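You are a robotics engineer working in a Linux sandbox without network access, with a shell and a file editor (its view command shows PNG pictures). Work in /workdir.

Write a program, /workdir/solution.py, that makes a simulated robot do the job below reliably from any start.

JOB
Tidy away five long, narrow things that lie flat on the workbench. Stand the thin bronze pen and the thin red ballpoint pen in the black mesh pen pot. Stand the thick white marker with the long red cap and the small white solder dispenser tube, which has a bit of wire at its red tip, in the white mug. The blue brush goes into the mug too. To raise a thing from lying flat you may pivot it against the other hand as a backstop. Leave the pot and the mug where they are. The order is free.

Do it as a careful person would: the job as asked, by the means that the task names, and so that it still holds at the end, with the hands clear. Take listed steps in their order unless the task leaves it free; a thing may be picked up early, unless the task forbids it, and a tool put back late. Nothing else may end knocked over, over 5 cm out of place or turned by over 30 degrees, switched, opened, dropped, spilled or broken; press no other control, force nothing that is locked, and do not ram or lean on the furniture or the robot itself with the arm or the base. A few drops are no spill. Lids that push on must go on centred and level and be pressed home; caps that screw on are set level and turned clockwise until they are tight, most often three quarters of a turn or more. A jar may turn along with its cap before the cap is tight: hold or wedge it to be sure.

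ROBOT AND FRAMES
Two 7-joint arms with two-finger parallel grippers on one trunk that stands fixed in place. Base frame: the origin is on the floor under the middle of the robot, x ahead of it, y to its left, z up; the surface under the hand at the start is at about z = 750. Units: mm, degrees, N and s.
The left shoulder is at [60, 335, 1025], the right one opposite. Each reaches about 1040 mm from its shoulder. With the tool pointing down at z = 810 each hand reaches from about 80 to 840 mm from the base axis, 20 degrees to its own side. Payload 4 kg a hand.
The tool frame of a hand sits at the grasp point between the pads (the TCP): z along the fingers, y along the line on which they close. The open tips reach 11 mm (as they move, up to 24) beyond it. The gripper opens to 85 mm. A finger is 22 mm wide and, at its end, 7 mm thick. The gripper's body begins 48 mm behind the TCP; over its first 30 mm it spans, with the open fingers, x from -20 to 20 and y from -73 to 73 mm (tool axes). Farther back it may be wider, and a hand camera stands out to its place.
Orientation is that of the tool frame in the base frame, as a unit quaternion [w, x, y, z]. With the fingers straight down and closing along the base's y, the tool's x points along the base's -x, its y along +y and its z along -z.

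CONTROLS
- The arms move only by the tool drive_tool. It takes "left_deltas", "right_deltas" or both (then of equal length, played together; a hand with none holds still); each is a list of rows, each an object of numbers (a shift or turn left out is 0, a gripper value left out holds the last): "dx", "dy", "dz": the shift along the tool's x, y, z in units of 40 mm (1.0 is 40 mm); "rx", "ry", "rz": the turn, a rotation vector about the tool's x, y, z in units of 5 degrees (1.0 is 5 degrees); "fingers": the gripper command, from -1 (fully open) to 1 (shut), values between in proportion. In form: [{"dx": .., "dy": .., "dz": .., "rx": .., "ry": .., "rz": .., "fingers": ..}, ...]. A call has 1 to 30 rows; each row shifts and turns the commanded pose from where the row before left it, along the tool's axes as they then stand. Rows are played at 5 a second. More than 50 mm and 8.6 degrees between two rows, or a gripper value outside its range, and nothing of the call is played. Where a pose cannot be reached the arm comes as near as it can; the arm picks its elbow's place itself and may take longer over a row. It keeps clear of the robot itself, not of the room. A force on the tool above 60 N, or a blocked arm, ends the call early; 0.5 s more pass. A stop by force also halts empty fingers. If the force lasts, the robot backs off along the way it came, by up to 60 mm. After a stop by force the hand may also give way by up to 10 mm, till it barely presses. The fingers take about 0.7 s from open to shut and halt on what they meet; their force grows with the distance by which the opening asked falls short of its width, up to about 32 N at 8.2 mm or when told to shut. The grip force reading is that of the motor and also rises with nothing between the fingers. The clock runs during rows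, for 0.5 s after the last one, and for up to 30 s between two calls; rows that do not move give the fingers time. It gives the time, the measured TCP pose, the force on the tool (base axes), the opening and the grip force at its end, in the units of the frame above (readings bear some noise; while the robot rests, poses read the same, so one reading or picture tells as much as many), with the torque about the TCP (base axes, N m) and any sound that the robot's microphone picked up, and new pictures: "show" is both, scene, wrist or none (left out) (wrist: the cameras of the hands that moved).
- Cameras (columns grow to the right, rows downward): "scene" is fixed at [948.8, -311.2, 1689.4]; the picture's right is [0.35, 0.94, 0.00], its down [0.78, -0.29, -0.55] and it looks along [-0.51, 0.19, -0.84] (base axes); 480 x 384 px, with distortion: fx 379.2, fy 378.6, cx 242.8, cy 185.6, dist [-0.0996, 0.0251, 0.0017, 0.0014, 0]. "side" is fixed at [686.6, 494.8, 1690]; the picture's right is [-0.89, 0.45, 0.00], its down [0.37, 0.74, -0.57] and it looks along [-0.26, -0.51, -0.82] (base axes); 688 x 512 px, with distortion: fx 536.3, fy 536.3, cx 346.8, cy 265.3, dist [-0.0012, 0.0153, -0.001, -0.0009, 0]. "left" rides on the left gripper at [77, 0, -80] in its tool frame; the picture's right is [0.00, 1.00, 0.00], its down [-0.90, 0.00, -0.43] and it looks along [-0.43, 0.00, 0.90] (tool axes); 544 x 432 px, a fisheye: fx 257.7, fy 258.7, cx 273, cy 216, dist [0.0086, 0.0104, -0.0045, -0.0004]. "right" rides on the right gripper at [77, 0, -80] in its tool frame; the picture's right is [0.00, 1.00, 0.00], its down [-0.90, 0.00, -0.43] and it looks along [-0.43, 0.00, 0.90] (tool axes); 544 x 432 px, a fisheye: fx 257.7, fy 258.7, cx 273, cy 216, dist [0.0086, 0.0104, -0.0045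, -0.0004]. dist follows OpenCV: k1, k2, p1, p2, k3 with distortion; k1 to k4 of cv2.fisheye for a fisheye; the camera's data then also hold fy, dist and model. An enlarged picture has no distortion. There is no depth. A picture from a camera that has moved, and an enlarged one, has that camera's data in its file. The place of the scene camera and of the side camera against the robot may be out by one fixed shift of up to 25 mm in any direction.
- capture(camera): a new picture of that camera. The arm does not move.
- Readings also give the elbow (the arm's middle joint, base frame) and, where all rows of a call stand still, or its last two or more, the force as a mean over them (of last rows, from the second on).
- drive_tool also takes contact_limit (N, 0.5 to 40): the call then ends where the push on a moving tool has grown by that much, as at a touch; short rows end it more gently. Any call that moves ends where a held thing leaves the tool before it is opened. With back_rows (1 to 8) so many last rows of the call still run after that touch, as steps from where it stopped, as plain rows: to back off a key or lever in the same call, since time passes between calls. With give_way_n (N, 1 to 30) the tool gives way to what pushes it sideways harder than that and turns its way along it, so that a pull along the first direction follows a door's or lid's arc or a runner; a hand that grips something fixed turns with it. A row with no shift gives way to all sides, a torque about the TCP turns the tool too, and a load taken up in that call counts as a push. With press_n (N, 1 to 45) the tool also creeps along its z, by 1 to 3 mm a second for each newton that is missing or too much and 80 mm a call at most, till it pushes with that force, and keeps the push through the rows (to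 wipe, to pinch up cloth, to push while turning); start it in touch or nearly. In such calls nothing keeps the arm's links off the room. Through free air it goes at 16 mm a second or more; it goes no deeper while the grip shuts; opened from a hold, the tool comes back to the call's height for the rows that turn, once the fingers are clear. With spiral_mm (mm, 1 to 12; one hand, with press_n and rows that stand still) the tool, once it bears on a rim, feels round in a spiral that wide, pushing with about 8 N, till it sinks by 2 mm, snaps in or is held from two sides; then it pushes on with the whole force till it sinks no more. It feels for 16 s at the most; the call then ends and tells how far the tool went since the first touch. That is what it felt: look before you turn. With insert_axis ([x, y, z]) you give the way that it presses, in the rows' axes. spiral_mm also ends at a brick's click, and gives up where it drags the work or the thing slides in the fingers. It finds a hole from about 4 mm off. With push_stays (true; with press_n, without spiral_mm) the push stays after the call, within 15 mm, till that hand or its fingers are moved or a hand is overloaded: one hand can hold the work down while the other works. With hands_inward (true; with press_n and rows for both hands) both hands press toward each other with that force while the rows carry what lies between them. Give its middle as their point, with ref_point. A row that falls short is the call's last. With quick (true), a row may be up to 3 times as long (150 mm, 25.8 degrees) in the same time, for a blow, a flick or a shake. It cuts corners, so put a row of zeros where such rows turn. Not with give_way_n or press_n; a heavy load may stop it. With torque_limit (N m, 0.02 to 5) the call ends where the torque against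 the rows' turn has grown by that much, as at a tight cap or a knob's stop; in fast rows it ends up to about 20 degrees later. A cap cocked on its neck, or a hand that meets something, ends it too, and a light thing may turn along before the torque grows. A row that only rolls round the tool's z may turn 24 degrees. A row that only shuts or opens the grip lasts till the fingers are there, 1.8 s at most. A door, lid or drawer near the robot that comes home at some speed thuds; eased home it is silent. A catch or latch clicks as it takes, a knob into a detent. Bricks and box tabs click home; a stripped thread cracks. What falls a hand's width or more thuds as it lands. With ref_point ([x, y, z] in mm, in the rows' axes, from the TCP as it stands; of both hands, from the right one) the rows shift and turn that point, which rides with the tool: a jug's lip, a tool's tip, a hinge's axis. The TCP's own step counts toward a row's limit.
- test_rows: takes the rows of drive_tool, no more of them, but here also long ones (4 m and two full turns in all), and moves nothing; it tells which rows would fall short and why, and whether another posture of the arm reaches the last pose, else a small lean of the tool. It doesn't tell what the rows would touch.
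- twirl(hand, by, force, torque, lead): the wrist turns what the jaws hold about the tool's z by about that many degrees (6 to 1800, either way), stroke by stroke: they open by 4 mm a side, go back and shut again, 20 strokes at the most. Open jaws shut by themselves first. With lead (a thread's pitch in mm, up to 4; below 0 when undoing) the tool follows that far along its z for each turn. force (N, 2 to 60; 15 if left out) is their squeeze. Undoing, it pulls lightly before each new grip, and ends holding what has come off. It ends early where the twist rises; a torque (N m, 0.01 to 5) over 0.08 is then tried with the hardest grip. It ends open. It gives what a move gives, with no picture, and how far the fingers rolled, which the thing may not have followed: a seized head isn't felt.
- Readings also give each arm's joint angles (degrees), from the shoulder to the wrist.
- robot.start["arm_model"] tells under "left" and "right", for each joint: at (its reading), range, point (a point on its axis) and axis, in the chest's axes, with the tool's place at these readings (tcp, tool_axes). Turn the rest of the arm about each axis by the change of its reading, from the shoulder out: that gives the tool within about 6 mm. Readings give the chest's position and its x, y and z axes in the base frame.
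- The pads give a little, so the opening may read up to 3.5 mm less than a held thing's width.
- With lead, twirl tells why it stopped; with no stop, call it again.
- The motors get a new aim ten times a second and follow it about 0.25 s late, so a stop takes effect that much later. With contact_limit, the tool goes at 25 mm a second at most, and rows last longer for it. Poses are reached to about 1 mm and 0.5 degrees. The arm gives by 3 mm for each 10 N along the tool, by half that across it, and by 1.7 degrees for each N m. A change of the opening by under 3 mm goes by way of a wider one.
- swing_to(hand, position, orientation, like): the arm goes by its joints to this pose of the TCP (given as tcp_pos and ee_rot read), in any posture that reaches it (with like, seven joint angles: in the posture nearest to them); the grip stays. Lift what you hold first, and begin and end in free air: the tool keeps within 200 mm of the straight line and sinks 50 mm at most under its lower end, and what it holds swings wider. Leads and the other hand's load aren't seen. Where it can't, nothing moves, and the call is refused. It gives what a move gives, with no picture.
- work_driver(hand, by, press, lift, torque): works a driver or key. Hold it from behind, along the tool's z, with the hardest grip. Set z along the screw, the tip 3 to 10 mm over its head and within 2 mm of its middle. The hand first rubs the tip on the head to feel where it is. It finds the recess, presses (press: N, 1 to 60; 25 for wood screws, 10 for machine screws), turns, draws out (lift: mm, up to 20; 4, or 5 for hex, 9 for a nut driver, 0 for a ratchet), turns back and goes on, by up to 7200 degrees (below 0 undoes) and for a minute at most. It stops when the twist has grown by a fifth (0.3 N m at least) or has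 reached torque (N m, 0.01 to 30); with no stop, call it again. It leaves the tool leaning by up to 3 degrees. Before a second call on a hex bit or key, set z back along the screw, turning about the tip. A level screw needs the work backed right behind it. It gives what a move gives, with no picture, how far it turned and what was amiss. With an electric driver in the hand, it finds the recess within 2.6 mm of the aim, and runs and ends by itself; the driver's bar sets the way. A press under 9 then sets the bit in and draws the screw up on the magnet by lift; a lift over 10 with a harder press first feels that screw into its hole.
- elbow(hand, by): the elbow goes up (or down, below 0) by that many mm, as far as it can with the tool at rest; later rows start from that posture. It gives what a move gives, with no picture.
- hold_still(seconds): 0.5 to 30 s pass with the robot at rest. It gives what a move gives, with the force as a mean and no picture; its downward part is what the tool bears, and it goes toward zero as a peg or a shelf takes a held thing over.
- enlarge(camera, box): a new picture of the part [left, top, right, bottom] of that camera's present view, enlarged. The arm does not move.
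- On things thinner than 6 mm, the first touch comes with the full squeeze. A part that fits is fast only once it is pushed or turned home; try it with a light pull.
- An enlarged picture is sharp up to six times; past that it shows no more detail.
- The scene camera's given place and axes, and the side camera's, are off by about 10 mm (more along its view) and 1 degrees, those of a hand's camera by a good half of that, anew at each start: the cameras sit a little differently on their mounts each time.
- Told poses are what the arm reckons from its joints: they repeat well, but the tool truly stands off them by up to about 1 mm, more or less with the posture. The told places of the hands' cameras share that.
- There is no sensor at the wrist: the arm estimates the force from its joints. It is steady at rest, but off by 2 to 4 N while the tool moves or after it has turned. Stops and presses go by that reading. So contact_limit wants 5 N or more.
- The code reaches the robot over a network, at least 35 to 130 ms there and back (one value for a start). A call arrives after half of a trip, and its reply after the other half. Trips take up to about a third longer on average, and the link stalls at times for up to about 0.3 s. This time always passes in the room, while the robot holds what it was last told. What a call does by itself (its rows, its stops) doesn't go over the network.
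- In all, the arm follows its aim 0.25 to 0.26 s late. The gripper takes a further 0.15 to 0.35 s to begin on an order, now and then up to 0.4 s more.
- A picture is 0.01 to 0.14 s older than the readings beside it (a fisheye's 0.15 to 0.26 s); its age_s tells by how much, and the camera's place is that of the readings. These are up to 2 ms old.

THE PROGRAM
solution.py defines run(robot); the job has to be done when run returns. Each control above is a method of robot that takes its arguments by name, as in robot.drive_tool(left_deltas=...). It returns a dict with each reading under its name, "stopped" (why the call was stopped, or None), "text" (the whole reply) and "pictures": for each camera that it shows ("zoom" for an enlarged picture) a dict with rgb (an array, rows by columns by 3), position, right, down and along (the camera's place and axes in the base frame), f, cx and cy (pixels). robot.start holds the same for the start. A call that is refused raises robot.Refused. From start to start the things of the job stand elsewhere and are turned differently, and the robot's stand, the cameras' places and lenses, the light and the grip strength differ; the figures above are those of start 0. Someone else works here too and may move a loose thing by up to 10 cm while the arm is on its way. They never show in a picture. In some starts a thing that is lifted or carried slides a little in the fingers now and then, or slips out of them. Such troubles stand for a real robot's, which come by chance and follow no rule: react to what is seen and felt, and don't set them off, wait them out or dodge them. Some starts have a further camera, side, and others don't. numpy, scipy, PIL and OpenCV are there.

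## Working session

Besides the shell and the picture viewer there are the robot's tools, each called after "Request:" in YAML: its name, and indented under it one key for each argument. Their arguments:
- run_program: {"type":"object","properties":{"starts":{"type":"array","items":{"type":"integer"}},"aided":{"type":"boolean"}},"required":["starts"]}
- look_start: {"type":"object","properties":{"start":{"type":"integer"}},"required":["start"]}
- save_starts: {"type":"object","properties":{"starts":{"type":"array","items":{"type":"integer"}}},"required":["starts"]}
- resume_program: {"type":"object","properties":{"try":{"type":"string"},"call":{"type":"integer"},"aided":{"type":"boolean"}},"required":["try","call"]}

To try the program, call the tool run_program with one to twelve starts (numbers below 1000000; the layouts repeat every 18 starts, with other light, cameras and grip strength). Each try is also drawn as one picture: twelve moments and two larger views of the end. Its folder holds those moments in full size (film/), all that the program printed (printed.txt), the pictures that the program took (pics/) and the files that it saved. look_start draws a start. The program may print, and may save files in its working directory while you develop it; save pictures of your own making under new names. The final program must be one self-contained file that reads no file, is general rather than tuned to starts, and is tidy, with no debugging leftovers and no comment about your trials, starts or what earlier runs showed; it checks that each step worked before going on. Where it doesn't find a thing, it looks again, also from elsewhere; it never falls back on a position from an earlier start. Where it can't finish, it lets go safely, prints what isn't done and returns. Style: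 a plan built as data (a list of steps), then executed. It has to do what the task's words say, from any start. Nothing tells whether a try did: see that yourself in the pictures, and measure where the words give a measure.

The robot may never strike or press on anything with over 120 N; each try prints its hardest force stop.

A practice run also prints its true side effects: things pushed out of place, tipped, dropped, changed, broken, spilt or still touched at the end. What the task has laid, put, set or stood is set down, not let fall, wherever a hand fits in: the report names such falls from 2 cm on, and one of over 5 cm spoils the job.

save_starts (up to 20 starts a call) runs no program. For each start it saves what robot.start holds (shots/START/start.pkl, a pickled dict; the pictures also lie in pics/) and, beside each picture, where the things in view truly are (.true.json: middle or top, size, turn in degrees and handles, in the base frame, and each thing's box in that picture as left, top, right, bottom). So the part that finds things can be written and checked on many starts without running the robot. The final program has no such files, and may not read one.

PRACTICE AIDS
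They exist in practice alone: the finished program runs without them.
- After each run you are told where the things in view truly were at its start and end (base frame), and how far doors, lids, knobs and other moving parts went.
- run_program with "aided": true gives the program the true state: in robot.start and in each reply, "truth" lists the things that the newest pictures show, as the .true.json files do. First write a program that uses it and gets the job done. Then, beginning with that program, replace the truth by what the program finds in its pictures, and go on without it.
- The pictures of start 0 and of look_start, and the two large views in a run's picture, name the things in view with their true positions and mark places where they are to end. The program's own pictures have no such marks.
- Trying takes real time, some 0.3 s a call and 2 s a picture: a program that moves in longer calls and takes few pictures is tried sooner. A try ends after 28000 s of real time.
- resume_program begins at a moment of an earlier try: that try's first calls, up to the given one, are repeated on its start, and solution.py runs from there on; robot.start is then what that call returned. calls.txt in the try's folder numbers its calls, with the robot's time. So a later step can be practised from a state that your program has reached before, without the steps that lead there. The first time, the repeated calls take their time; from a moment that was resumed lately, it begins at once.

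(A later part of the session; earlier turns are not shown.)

```bash
cd /workdir; md5sum solution.py; ls runs/025_start167 runs/025_start167/pics | head -120; cat runs/025_start167/printed.txt; cat dev/t44.py
```

```text
38205d4702c57555177e69b8aa430f82  solution.py
runs/025_start167:
calls.txt
film
film.png
pics
printed.txt
solution.py

runs/025_start167/pics:
000_left.json
000_left.png
000_right.json
000_right.png
000_scene.json
000_scene.png
000_side.json
000_side.png
006_right.json
006_right.png
009_right.json
009_right.png
013_right.json
013_right.png
022_left.json
022_left.png
025_left.json
025_left.png
030_left.json
030_left.png
034_left.json
034_left.png
040_left.json
040_left.png
045_left.json
045_left.png
065_left.json
065_left.png
069_left.json
069_left.png
074_left.json
074_left.png
080_left.json
080_left.png
088_left.json
088_left.png
091_left.json
091_left.png
092_zoom.json
092_zoom.png
096_left.json
096_left.png
097_zoom.json
097_zoom.png
100_left.json
100_left.png
101_zoom.json
101_zoom.png
112_left.json
112_left.png
118_left.json
118_left.png
121_left.json
121_left.png
129_left.json
129_left.png
133_left.json
133_left.png
138_left.json
138_left.png
144_left.json
144_left.png
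152_left.json
152_left.png
155_left.json
155_left.png
156_zoom.json
156_zoom.png
159_left.json
159_left.png
160_zoom.json
160_zoom.png
165_left.json
165_left.png
166_zoom.json
166_zoom.png
174_left.json
174_left.png
178_left.json
178_left.png
193_left.json
193_left.png
196_left.json
196_left.png
201_left.json
201_left.png
204_left.json
204_left.png
211_right.json
211_right.png
215_right.json
215_right.png
218_right.json
218_right.png
227_left.json
227_left.png
230_left.json
230_left.png
236_left.json
236_left.png
244_left.json
244_left.png
247_left.json
247_left.png
252_left.json
252_left.png
255_left.json
255_left.png
261_right.json
261_right.png
264_right.json
Trying again: the brush is not in the fingers
Trying again: the left hand did not get there: stopped in row 7 (left hand): the held thing left the tool; the commanded pose is now the measured one
Trying again: there is no way into the mug for the brush
Trying again: the red pen is not where it was
Trying again: the red pen is not in the fingers
Done: the marker stands in the mug.
Done: the brush stands in the mug.
Done: the solder tube stands in the mug.
Done: the red pen stands in the pot.
Done: the bronze pen stands in the pot.
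import sys,glob,cv2,numpy as np
rows=[]
for d in sorted(glob.glob(sys.argv[1])):
    Z=sorted(f for f in glob.glob(d+'/pics/*.png') if 'zoom' in f)[-6:]
    ims=[cv2.resize(cv2.imread(f),(230,230),interpolation=cv2.INTER_AREA) for f in Z]; ims+=[ims[0]*0]*(6-len(ims))
    r=np.hstack(ims); cv2.putText(r,d[5:],(2,12),0,.5,(0,0,0),3); cv2.putText(r,d[5:],(2,12),0,.5,(0,255,255),1); rows.append(r)
cv2.imwrite('v/a.png',np.vstack(rows))
```

```bash
cd /workdir; export OMP_NUM_THREADS=1; timeout 200 python dev/t44.py 'runs/025_*'; wc -l src/*.py solution.py
```

```text
   258 src/a_head.py
   126 src/b_arm.py
   363 src/b_see.py
   106 src/c_world.py
   254 src/d_plan.py
    95 src/e_hands.py
   319 src/f_job.py
  1521 solution.py
  3042 total
```

View /workdir/v/a.png

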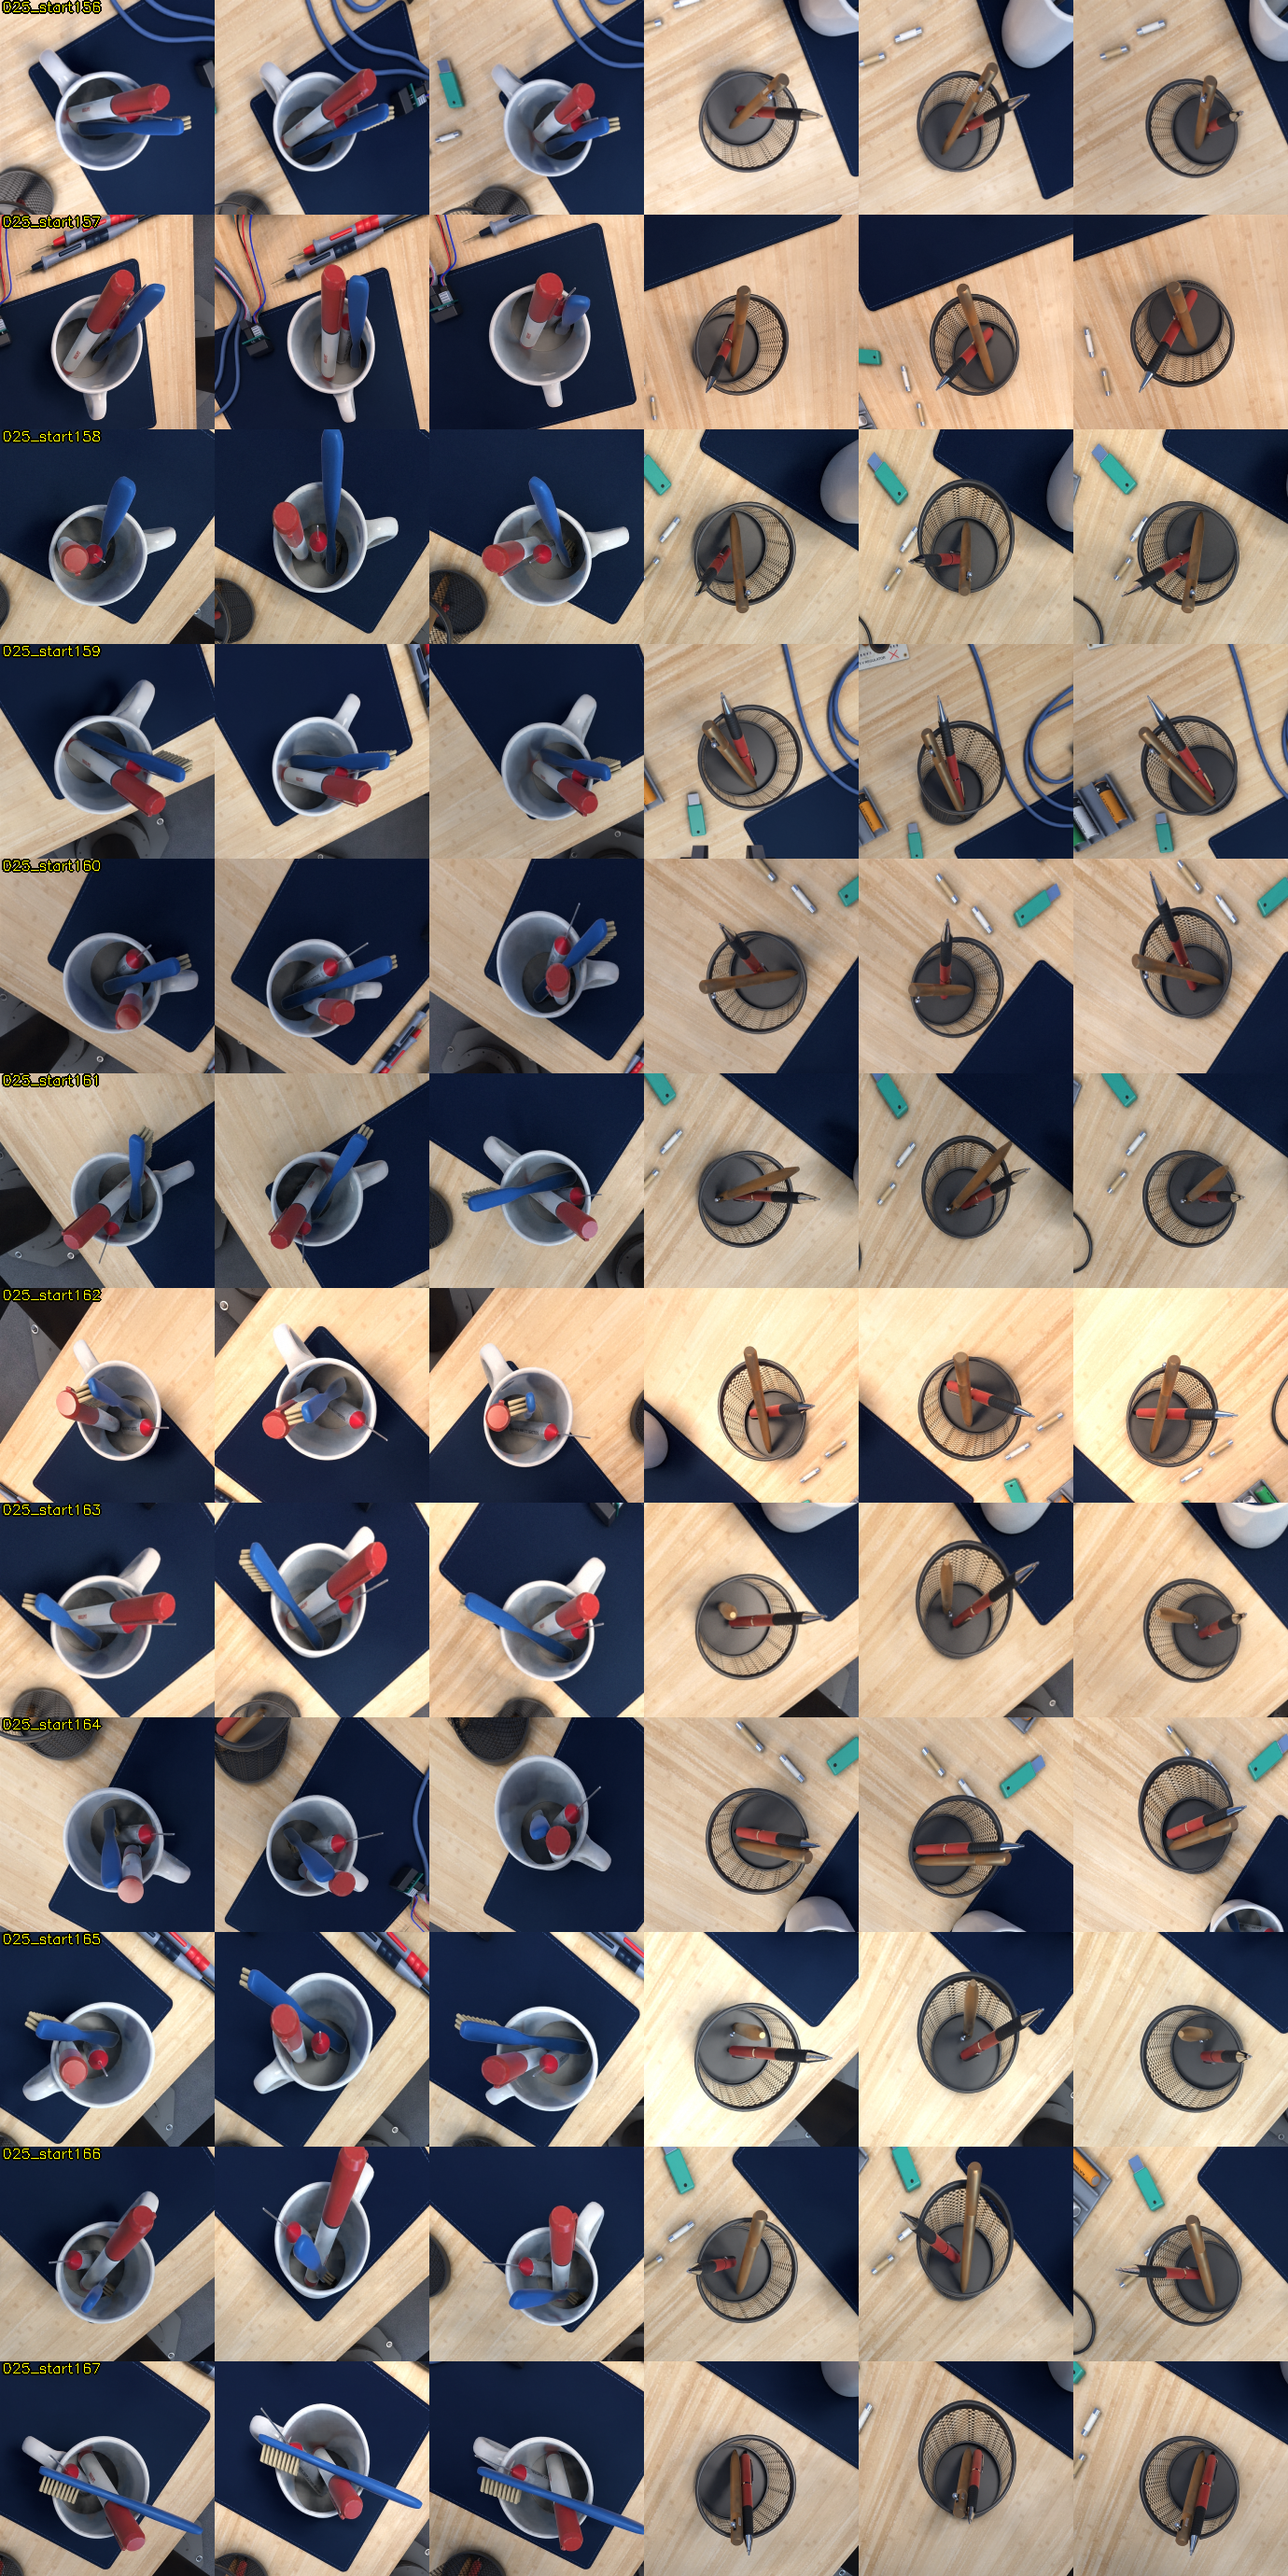

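View /workdir/runs/025_start167/film.png

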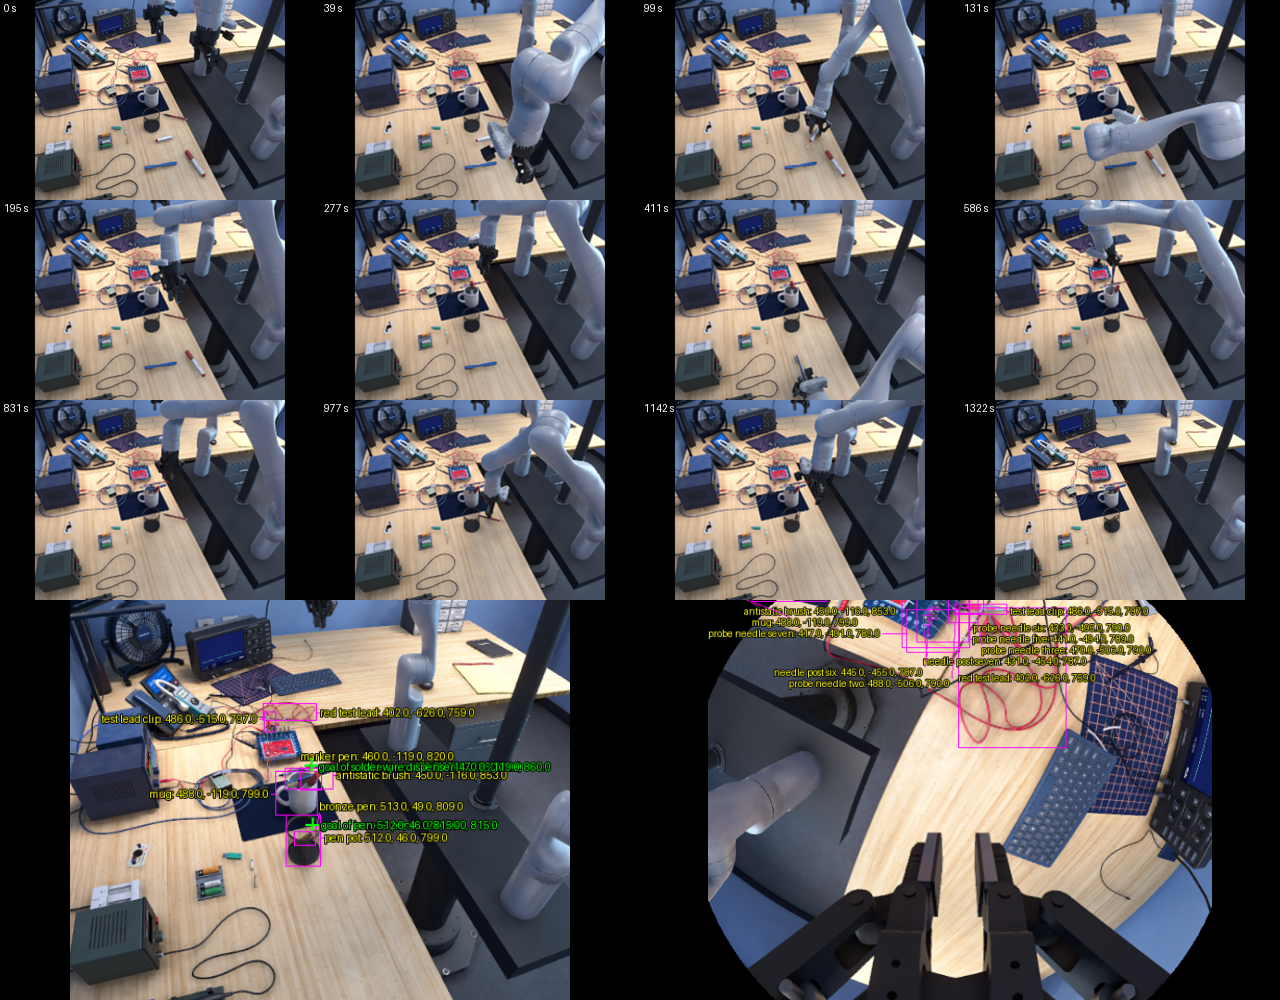

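```bash
cd /workdir; cat solution.py | sed -n 1,520p
```

```text
"""Stand two pens in the pen pot, and the solder tube, the marker and the brush in the mug.

A lying thing is gripped near one end with the hand leaning back over that end. A quarter turn about
the closing line then brings it upright, and it is lowered into its cup until it stands on the bottom.
Lengths are in mm and angles in degrees, in the base frame.
"""
from copy import copy
from dataclasses import dataclass, replace
from functools import cached_property, lru_cache
from itertools import chain, combinations, islice, product
from operator import itemgetter

import cv2
import numpy as np
from scipy.optimize import least_squares
from scipy.spatial.transform import Rotation

TIDYING = [
    ("stand", "solder tube", "mug"),
    ("stand", "marker", "mug"),
    ("stand", "brush", "mug"),
    ("stand", "red pen", "pot"),
    ("stand", "bronze pen", "pot"),
]
# The second round of tidying only handles what the check has found still lying about.
PLAN = [("survey",), *TIDYING, ("check",), *TIDYING, ("free_hand",), ("park", "left"), ("park", "right")]


@dataclass(frozen=True)
class Kind:
    """A long thing as it lies. Places on it are measured from its middle, positive toward its head."""
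    name: str
    length: float
    width: float
    height: float   # of its axis over the bench, when it lies
    grips: tuple    # places to hold it for standing it up, best first; the nearer end goes on top
    body: tuple     # the stretch where it can be held for laying it elsewhere
    evident: tuple  # the likeness from which it counts as seen: from afar, and from close by
    parts: tuple    # (from, to, width, colour)
    slope: float = 0.0  # how its head rises, when it lies
    clip: float = -np.inf   # up to this place a thin clip makes a grip unsure
    ends: tuple = ()    # the ways up in which it can stand on the bench by itself; 1 is head up
    # Ways to let it go: the lean away from the wrist, and the height over the cup's floor.
    stances: tuple = ((0, 0), (8, 0), (0, 8), (8, 8))

    @property
    def open_width(self):
        return self.width + 18

    @property
    def release_width(self):
        return self.width + 7

    @property
    def tops(self):
        """For each of the grips, 1 if the head goes on top and -1 if the tail does."""
        return [1 if place > np.mean(self.body) else -1 for place in self.grips]

    @property
    def places(self):
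        return np.linspace(-0.49, 0.49, 21) * self.length

    @property
    def radii(self):
        """The radius at each of the places; beyond the coloured parts are only tips and wire."""
        radii = np.full(len(self.places), 2.5)
        for first, last, width, _ in self.parts:
            radii[(self.places >= first - 2) & (self.places <= last + 2)] = width / 2
        return radii

    @property
    def marks(self):
        """Where to look at it: place, width, colour and number of the part; -1 and -2 are beyond its ends."""
        rows = [(place, width, colour, number) for number, (first, last, width, colour) in enumerate(self.parts)
                for place in np.linspace(first + 1, last - 1, 2 + (last - first) // 6)]
        for step in (7, 13, 19):
            rows += [(self.parts[0][0] - step, self.width, self.parts[0][3], -1),
                     (self.parts[-1][1] + step, self.width, self.parts[-1][3], -2)]
        return [np.array(column) for column in zip(*rows)]


# In the order in which they are looked for: what is easily told apart comes first.
# What goes into a cup first is let go leaning, so that it settles at the rim and leaves room for the rest.
KINDS = {kind.name: kind for kind in (
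    Kind("marker", 135, 18, 9, (38, -38, 46, -46, 28, -28), (-67, 67), (0.3, 0.3),
         ((-67, -58, 16, "red"), (-58, 19, 16, "white"), (21, 67, 18, "red")), ends=(1, -1)),
    Kind("brush", 142, 14, 10, (44, -42, -50, 52, -32), (-70, 60), (0.45, 0.5),
         ((-70, -15, 13, "blue"), (-15, 26, 8, "blue"), (26, 70, 12, "blue")), slope=6.5),
    Kind("solder tube", 125, 16, 8, (7, 2), (-62, 20), (0.44, 0.3),
         ((-62, -24, 16, "white"), (-24, 13, 16, "white"), (13, 20, 11, "red")), ends=(1,),
         stances=((8, 0), (14, 0), (14, 5), (14, 10))),
    Kind("red pen", 142, 10, 5, (36, 44, 27), (-60, 56), (0.36, 0.26),
         ((-62, -22, 10, "red"), (-22, 18, 10, "red"), (18, 52, 10, "black")), clip=-19,
         stances=((4, 0), (8, 0), (0, 8), (8, 8))),
    Kind("bronze pen", 130, 10, 5, (32, -32, 40, -40, 24, -24), (-56, 56), (0.38, 0.22),
         ((-62, -20, 10, "bronze"), (-20, 20, 10, "bronze"), (20, 62, 10, "bronze"))))}

# The brush may also lie on its side or on its back.
ROLLED = [replace(KINDS["brush"], width=10, height=6.5, slope=0, grips=(-42, 42), body=(-70, 70), evident=(0.43, 0.3),
                  parts=((-70, -15, 8, "blue"), (-15, 26, 6, "blue"), (26, 70, 5, "blue"))),
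          replace(KINDS["brush"], height=4, slope=0, evident=(0.4, 0.3),
                  parts=((-70, -15, 13, "blue"), (-15, 28, 8, "blue"), (32, 66, 12, "bristle")))]


@dataclass(frozen=True)
class CupKind:
    outer: float
    inner: float
    floor: float    # heights over the bench
    rim: float
    handle: float   # how far a handle reaches from the axis
    colour: str
    mesh: bool
    evident: float  # the likeness from which it counts as seen
    filled: float   # the same for a thing that stands in it


CUPS = {"mug": CupKind(39, 35, 9, 98, 78, "white", False, 0.28, 0.13),
        "pot": CupKind(40, 37, 4, 97, 0, "dark", True, 0.45, 0.25)}

# Each colour as ramps over a pixel's tones: the tone, the value at which it fails and the one at which it passes.
COLOURS = {
    "red": [("red", 0.05, 0.35), ("yellow", 0.08, -0.08)],
    "blue": [("red", -0.25, -0.45), ("yellow", -0.38, -0.55), ("light", -2.0, -1.5)],
    "white": [("warm", -0.1, -0.27), ("warm", -1.0, -0.7), ("red", 0.15, 0), ("light", -1.6, -0.7)],
    "dark": [("light", -0.1, -0.5), ("red", 0.3, 0.15), ("warm", -1.1, -0.8)],
    "black": [("light", -0.45, -0.95), ("red", 0.4, 0.15), ("warm", -1.3, -0.9)],
    "bristle": [("warm", -0.5, -0.3), ("red", 0.15, 0), ("light", 0.1, -0.15)],
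    "bronze": [("warm", -0.15, 0.05), ("yellow", -0.14, -0.02), ("red", 0.6, 0.4), ("light", 0.15, -0.15)]}

BENCH = 750.0
CRUISE = 1010.0     # a TCP this high passes over everything on the near part of the bench
TIP = 24.4          # how far the nearly shut finger tips reach beyond the TCP
CAMERA = np.array([77.0, 0.0, -80.0])   # in the tool frame
UP = np.array([0.0, 0.0, 1.0])
HOVER = 105 * UP    # from a grip on the bench to where the hand comes down from
APPROACH = 150 * UP  # the same for a thing's place in its cup
SIDE = {"left": 1, "right": -1}

# Rounds of views over the bench, the second for looking again: x, y, azimuth and tilt of the hand.
TOURS = [
    {"right": [(400, -170, 90, 10), (600, -380, 20, 22), (560, -120, 0, 15)],
     "left": [(370, 190, -80, 8), (390, 450, -40, 2), (590, 370, 40, 4), (570, 110, -10, 12)]},
    {"right": [(400, -360, 30, 10), (580, -300, -50, 12), (380, -40, 10, 15)],
     "left": [(400, 340, 30, 12), (520, 260, -60, 8), (380, 140, -10, 15)]},
]


class Trouble(Exception):
    """A step did not work as planned."""


# ---------------------------------------------------------------- geometry

def heading(azimuth):
    angle = np.radians(azimuth)
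    return np.stack([np.cos(angle), np.sin(angle), np.zeros_like(angle)], axis=-1)


def azimuth_of(v):
    return float(np.degrees(np.arctan2(v[1], v[0])))


def wrap(angle):
    return (angle + 180) % 360 - 180


def unit(v):
    return v / np.linalg.norm(v, axis=-1, keepdims=True)


def level(v):
    return v * [1, 1, 0]


@dataclass(frozen=True)
class Pose:
    """A tool pose whose closing line is level. The hand camera is on the side `azimuth`; a positive
    tilt swings the fingers from straight down toward that side."""
    p: np.ndarray
    azimuth: float
    tilt: float

    @property
    def axes(self):
        d, t = heading(self.azimuth), np.radians(self.tilt)
        return np.column_stack([np.cos(t) * d + np.sin(t) * UP, [d[1], -d[0], 0], np.sin(t) * d - np.cos(t) * UP])

    def shifted(self, by):
        return replace(self, p=self.p + by)

    def at_height(self, z):
        return self.shifted((z - self.p[2]) * UP)

    def placed(self, local, point):
        """The same orientation, with the tool's point `local` at `point`."""
        return replace(self, p=point - self.axes @ local)

    def to_base(self, local):
        return self.p + local @ self.axes.T

    def to_tool(self, point):
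        return (point - self.p) @ self.axes


def between(a, b, share):
    return Pose(a.p + (b.p - a.p) * share, a.azimuth + (b.azimuth - a.azimuth) * share, a.tilt + (b.tilt - a.tilt) * share)


def path_through(poses, step=30.0, turn=6.0):
    """Even steps along straight legs through the poses, without the first."""
    path = []
    for a, b in zip(poses, poses[1:]):
        angle = np.hypot(b.azimuth - a.azimuth, b.tilt - a.tilt)
        count = int(np.ceil(max(np.linalg.norm(b.p - a.p) / step, angle / turn, 1e-6)))
        path += [between(a, b, number / count) for number in range(1, count + 1)]
    return path


@dataclass(frozen=True)
class Thing:
    """A long thing, or with rows of centres and axes many guesses at it."""
    kind: Kind
    centre: np.ndarray
    axis: np.ndarray    # toward its head

    @property
    def name(self):
        return self.kind.name

    @property
    def is_upright(self):
        return abs(self.axis[2]) > 0.9

    def at(self, places):
        return self.centre + np.multiply.outer(places, self.axis)

    @property
    def spine(self):
        return self.at(self.kind.places)

    def moved(self, x, y, turn):
        """The thing after it has been shifted and turned on the bench."""
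        axis = self.axis * UP + np.hypot(*self.axis[:2]) * heading(azimuth_of(self.axis) + turn)
        return Thing(self.kind, self.centre + np.stack([x, y, 0 * x], axis=-1), axis)

    def slipped(self, grip, along, turn):
        """The held thing, in the tool frame, after it has slid along itself and turned about the place `grip`."""
        angle = np.radians(turn)[..., None]
        axis = np.cos(angle) * self.axis + np.sin(angle) * np.cross([0, 1, 0], self.axis)
        return Thing(self.kind, self.at(grip) + axis * (along - grip)[..., None], axis)


def lying(kind, x, y, azimuth):
    centre = np.stack(np.broadcast_arrays(x, y, BENCH + kind.height), axis=-1)
    return Thing(kind, centre, unit(heading(azimuth) + np.tan(np.radians(kind.slope)) * UP))


# ---------------------------------------------------------------- the robot's shape and reach

class Arm:
    """Kinematics of one arm. Joint angles are in degrees."""

    def __init__(self, start, hand):
        model = start["arm_model"][hand]
        origin, chest = np.array(start["chest position"]), np.array(start["chest axes"])
        self.side = SIDE[hand]
        self.zero, self.limits = np.array(model["at"]), np.array(model["range"])
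        self.points, self.axes = origin + np.array(model["point"]) @ chest, unit(np.array(model["axis"]) @ chest)
        self.tcp = origin + np.array(model["tcp"]) @ chest
        self.tool = Rotation.from_matrix((np.array(model["tool_axes"]) @ chest).T).as_matrix()
        self.skew = np.array([np.cross(np.eye(3), axis) for axis in self.axes])
        self.shoulder, self.wrist = self.points[1], (self.points[5] - self.tcp) @ self.tool
        self.span = np.linalg.norm(np.diff(self.points[1::2], axis=0), axis=1).sum()

    def forward(self, q):
        """TCP, tool axes, and a point and the axis of each joint."""
        angle = np.radians(q - self.zero)[:, None, None]
        turns = np.eye(3) + np.sin(angle) * self.skew + (1 - np.cos(angle)) * self.skew @ self.skew
        turn, shift, points, axes = np.eye(3), np.zeros(3), np.empty((7, 3)), np.empty((7, 3))
        for i in range(7):
            points[i], axes[i] = turn @ self.points[i] + shift, turn @ self.axes[i]
            turn = turn @ turns[i]
            shift = points[i] - turn @ self.points[i]
        return turn @ self.tcp + shift, turn @ self.tool, points, axes

    def inverse(self, q, pose):
        """The joints that reach a nearby pose by the least motion, as the arm's own controller does."""
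        goal = pose.axes
        for _ in range(12):
            p, tool, points, axes = self.forward(q)
            turn = goal @ tool.T
            error = np.r_[(pose.p - p) / 1000, (turn - turn.T)[[2, 0, 1], [1, 2, 0]] / 2]
            if np.abs(error).max() < 3e-4:
                return q
            jacobian = np.vstack([np.cross(axes, (p - points) / 1000).T, axes.T])
            step = np.degrees(jacobian.T @ np.linalg.solve(jacobian @ jacobian.T + 1e-5 * np.eye(6), error))
            q = q + step * min(1, 15 / np.abs(step).max())
        return None

    def room(self, q):
        """Degrees left to the nearest joint limit or to a straight elbow; less where the elbow is low or far to a side."""
        _, y, z = self.forward(q)[2][3] * [1, self.side, 1]
        return min((q - self.limits[:, 0]).min(), (self.limits[:, 1] - q).min(), q[3] - 12,
                   (z - BENCH - 300) / 8, (y - 25) / 8, (750 - y) / 12)

    def follow(self, q, path, margin=4.0):
        """The joints at the end of a path; None if it can't be followed with that much room, or what it has at the start."""
        margin = min(margin, self.room(q) - 0.5)
        for pose in path:
            before, q = q, self.inverse(q, pose)
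            if q is None or np.abs(q - before).max() > 25 or self.room(q) < margin:
                return None
        return q

    def postures(self, pose, near=None):
        """Elbow-up postures that reach a pose, the most comfortable first."""
        if np.linalg.norm(pose.to_base(self.wrist) - self.shoulder) > self.span:
            return []
        yaw = azimuth_of(pose.p - self.shoulder) * self.axes[0, 2]
        found = []
        for swivel, lap in product((0, -40, 40), (0, -360, 360)):
            q = np.array([yaw + 0.95 * swivel, 30, swivel, 90, 0, 60, 0])
            p, tool = self.forward(q)[:2]
            first = azimuth_of(tool[:, 0])
            spin = wrap(pose.azimuth - first) + lap
            if abs(spin) > 235:
                continue
            for step in path_through([Pose(p, first, 0), Pose(pose.p, first + spin, pose.tilt)], 80, 20):
                q = self.inverse(q, step)
                if q is None:
                    break
            if q is not None and self.room(q) > 4:
                found.append(q)
        return sorted(found, key=lambda q: -min(self.room(q), 20) + (0 if near is None else np.abs(q - near).max() / 15))


def hand_boxes(opening):
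    """One half of the hand as boxes in the tool frame, the finger first: the ranges of x, y and z."""
    y = opening / 2
    return [
        (-11, 11, y, y + 7.5, -14, TIP), (-7, 7, y + 7.5, y + 14, -14, 18), (-14, 14, y, y + 23, -33, -16),
        (-14, 14, y + 23, y + 29, -33, -20),
        (-20, 20, y, y + 12, -48, -18), (-14, 14, y + 12, y + 38, -46, -33), (-14, 14, 30, min(y + 47, 70), -58, -46),
        (-14, 14, 40, 68, -80, -58), (-20, 20, 0, 42, -103, -48), (-53, -30, 0, 17, -121, -85),
        (62, 97, 0, 15, -117, -84), (38, 77, 0, 45, -165, -139),
    ]


def box_points(box, step):
    return np.array(list(product(*[np.linspace(a, b, 2 + int((b - a) // step)) for a, b in zip(box[::2], box[1::2])])))


@lru_cache(maxsize=None)
def hand_points(opening):
    """Points all over the gripper and the wrist, in the tool frame. The slot between the fingers counts
    as solid: another thing that got into it could stick there."""
    parts = [box_points(box, 12) for box in [*hand_boxes(opening), (-11, 11, 0, 0, -48, TIP)]]
    parts.append(np.array([(38 if z > -260 else 50) * heading(a) + z * UP
                           for a in range(0, 181, 20) for z in range(-103, -350, -16)]))
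    half = np.vstack(parts)
    return np.vstack([half, half * [1, -1, 1]])


def gaps(points, rings):
    """Distance, up to 40, from each point to the nearest of some upright rings: x, y, inner and outer radius, top."""
    result = np.full(len(points), 40.0)
    low = points[:, 2] < rings[:, 4].max() + 40
    if low.any():
        points = points[low]
        reach = rings[:, 3:4] + 40
        rings = rings[(rings[:, 4] > points[:, 2].min() - 40) & (rings[:, :2] > points[:, :2].min(0) - reach).all(1)
                      & (rings[:, :2] < points[:, :2].max(0) + reach).all(1)]
        radius = np.sqrt((points[:, :1] - rings[:, 0]) ** 2 + (points[:, 1:2] - rings[:, 1]) ** 2)
        beside, over = np.maximum(radius - rings[:, 3], rings[:, 2] - radius), points[:, 2:] - rings[:, 4]
        apart = np.where((beside > 0) & (over > 0), np.sqrt(beside ** 2 + over ** 2), np.maximum(beside, over))
        result[low] = apart.min(axis=1, initial=40.0)
    return result


def gap(points, rings):
    return float(gaps(points, rings).min())


# ---------------------------------------------------------------- seeing

def ramp(x, zero, one):
    return np.clip((x - zero) / (one - zero), 0, 1)


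def disc(radius):
    return cv2.getStructuringElement(cv2.MORPH_ELLIPSE, (2 * radius + 1, 2 * radius + 1))


def passes_for(colour, tones):
    """From 0 to 1, how well tones pass for a colour."""
    light, red, yellow = np.moveaxis(tones, -1, 0)
    named = {"light": light, "red": red, "yellow": yellow, "warm": red + yellow}
    return np.prod([ramp(named[tone], zero, one) for tone, zero, one in COLOURS[colour]], axis=0)


def wood_colour(rgb):
    """The logarithm of the bench's colour in a picture, against which other colours are judged."""
    colours = np.log(rgb[::3, ::3].reshape(-1, 3) + 6.0)
    red, green, blue = colours.T
    wooden = (abs(red - green - 0.18) < 0.16) & (abs(green - blue - 0.33) < 0.25) & (green > np.log(90))
    return np.median(colours[wooden], axis=0) if wooden.mean() > 0.04 else np.log([225.0, 200.0, 167.0])


class View:
    """A hand camera's picture. `mount` corrects the camera's told place: a shift and a turn in its own axes."""

    def __init__(self, picture, mount):
        self.picture, self.mount, self.rgb = picture, mount, picture["rgb"]
        axes = np.array([picture[key] for key in ("right", "down", "along")])
        self.position = picture["position"] + mount[:3] @ axes
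        self.axes = Rotation.from_rotvec(mount[3:], degrees=True).as_matrix() @ axes
        self.focal = np.array([picture["f"], picture.get("fy", picture["f"])])
        self.middle = np.array([picture["cx"], picture["cy"]])
        self.lens = np.r_[picture["dist"][::-1], 1] if "dist" in picture else None

    def project(self, points):
        local = (points - self.position) @ self.axes.T
        if self.lens is None:
            return self.middle + self.focal * local[..., :2] / np.maximum(local[..., 2:], 1)
        off = np.hypot(local[..., :1], local[..., 1:2]) + 1e-9
        angle = np.arctan2(off, local[..., 2:])
        return self.middle + self.focal * local[..., :2] * (angle * np.polyval(self.lens, angle ** 2) / off)

    def on_bench(self, pixels):
        spread = (pixels - self.middle) / self.focal
        angle = off = np.linalg.norm(spread, axis=-1, keepdims=True)
        for _ in range(4):
            angle = off / np.polyval(self.lens, angle ** 2)
        ray = np.concatenate([spread / off * np.sin(angle), np.cos(angle)], axis=-1) @ self.axes
        return self.position + ray * (BENCH - self.position[2]) / ray[..., 2:]

    def showing(self, centres, radii):
        """A mask of where these balls show."""
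        mask, sight = np.zeros(self.rgb.shape[:2], np.uint8), centres - self.position
        for pixel, radius, ahead in zip(self.project(centres), radii * self.focal[0] / np.linalg.norm(sight, axis=1), sight @ self.axes[2]):
            if ahead > 0:
                cv2.circle(mask, tuple(np.int32(pixel.round())), round(radius), 1, -1)
        return mask

    def without(self, thing):
        """The same view, blind where a thing shows."""
        view = copy(self)
        view.visible = self.visible * (1 - self.showing(thing.spine, thing.kind.radii + 1))
        return view

    @cached_property
    def visible(self):
        """1 where neither the fingers nor the lens's dark corners are in the way."""
        rows, columns = np.indices(self.rgb.shape[:2])
        if self.lens is None:
            return np.ones(rows.shape, np.float32)
        mask = np.float32(np.hypot(columns - self.middle[0], rows - self.middle[1]) < 1.04 * self.focal[0])
        for box, mirror in product(hand_boxes(self.picture["opening"])[:-3], (1, -1)):
            pixels = self.project(self.from_tool(box_points(box, 15) * [1, mirror, 1]))
            cv2.fillConvexPoly(mask, cv2.convexHull(pixels.astype(np.int32)), 0)
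        return mask

    def from_tool(self, points):
        return self.picture["tcp"] + points @ self.picture["tool"].T

    def sample(self, image, points):
        """An image's values where the points show in it; 0 outside."""
        pixels = self.project(points).astype(np.float32).reshape(1, -1, 2)
        values = [cv2.remap(image, pixels[:, i:i + 30000], None, cv2.INTER_LINEAR)[0] for i in range(0, pixels.shape[1], 30000)]
        return np.concatenate(values).reshape(points.shape[:-1] + image.shape[2:])

    @cached_property
    def tones(self):
        """Lightness, redness and yellowness relative to the wood."""
        smooth = cv2.GaussianBlur(self.rgb.astype(np.float32), None, 0.6 if self.lens is not None else 1.5)
        red, green, blue = np.moveaxis(np.log(smooth + 6) - wood_colour(self.rgb), 2, 0)
        return np.dstack([green, red - green, green - blue]).astype(np.float32)

    def shade(self, colour, points):
        """From 0 to 1, how well a colour shows at the points."""
        return passes_for(colour, self.sample(self.tones, points)) * self.sample(self.visible, points)

    def bare(self, shadowed):
        """Masks of the bare wood and of the bare dark mat. Where `shadowed` is set, faint marks are taken for shadows."""
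        light, red, yellow = np.moveaxis(self.tones, 2, 0)
        around = (cv2.medianBlur(np.uint8(np.clip(128 + 100 * self.tones, 0, 255)), 21) - 127.5) / 100
        lighter, redder, yellower = np.moveaxis(cv2.GaussianBlur(self.tones - around, None, 0.7), 2, 0)
        wood = (light > -0.75) & (abs(red) < 0.2) & (yellow < 0.35) & (red + yellow > -0.3 - 1.2 * np.maximum(light, 0))
        even = (lighter > -0.2) & (redder + yellower + 0.7 * lighter > -0.085)
        wood = cv2.morphologyEx(wood & (even | shadowed), cv2.MORPH_OPEN, disc(2))
        _, blots, sizes, _ = cv2.connectedComponentsWithStats(1 - wood)
        mat = (light < -1.2) & (red + yellow < -0.9) & (abs(light - cv2.blur(light, (7, 7))) < 0.25)
        mat = cv2.dilate(cv2.morphologyEx(np.uint8(mat), cv2.MORPH_OPEN, disc(9)), disc(7))
        return wood | (sizes[:, cv2.CC_STAT_AREA] < 6)[blots], mat


def bench_grid(corner, size, step):
    x, y = np.meshgrid(*[np.arange(0, length, step) + start for start, length in zip(corner, size)])
    return np.dstack([x, y, np.full(x.shape, BENCH)])


def calibrate(views):
    """The mount correction with which the bench's grain falls on the same places in all of a camera's views."""
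    step, corner = 1.5, np.mean([view.position[:2] for view in views], axis=0) - 450
    grid, mount = bench_grid(corner, (900, 900), step), np.zeros(6)
    usable = [(view.sample(cv2.erode(view.visible, np.ones((21, 21)), borderValue=0), grid) > 0.9)
              & (np.linalg.norm(level(grid - view.position), axis=2) < 420) for view in views]

    def grain(view):
        grey = np.log(view.sample(view.rgb.mean(axis=2), grid) + 10)
        detail = cv2.GaussianBlur(grey, None, 1) - cv2.GaussianBlur(grey, None, 6)
        return np.clip(128 + 50 * detail / (np.sqrt(cv2.GaussianBlur(detail ** 2, None, 8)) + 0.01), 0, 255).astype(np.uint8)

    def misfit(mount):
        moved = [View(view.picture, mount) for view in views]
        return np.concatenate([(moved[i].on_bench(a) - moved[j].on_bench(b))[:, :2].ravel() for i, j, a, b in pairs]
                              + [mount / [15, 15, 15, 2, 2, 2]])

    for levels, slack in ((3, 2.0), (1, 0.5)):
```

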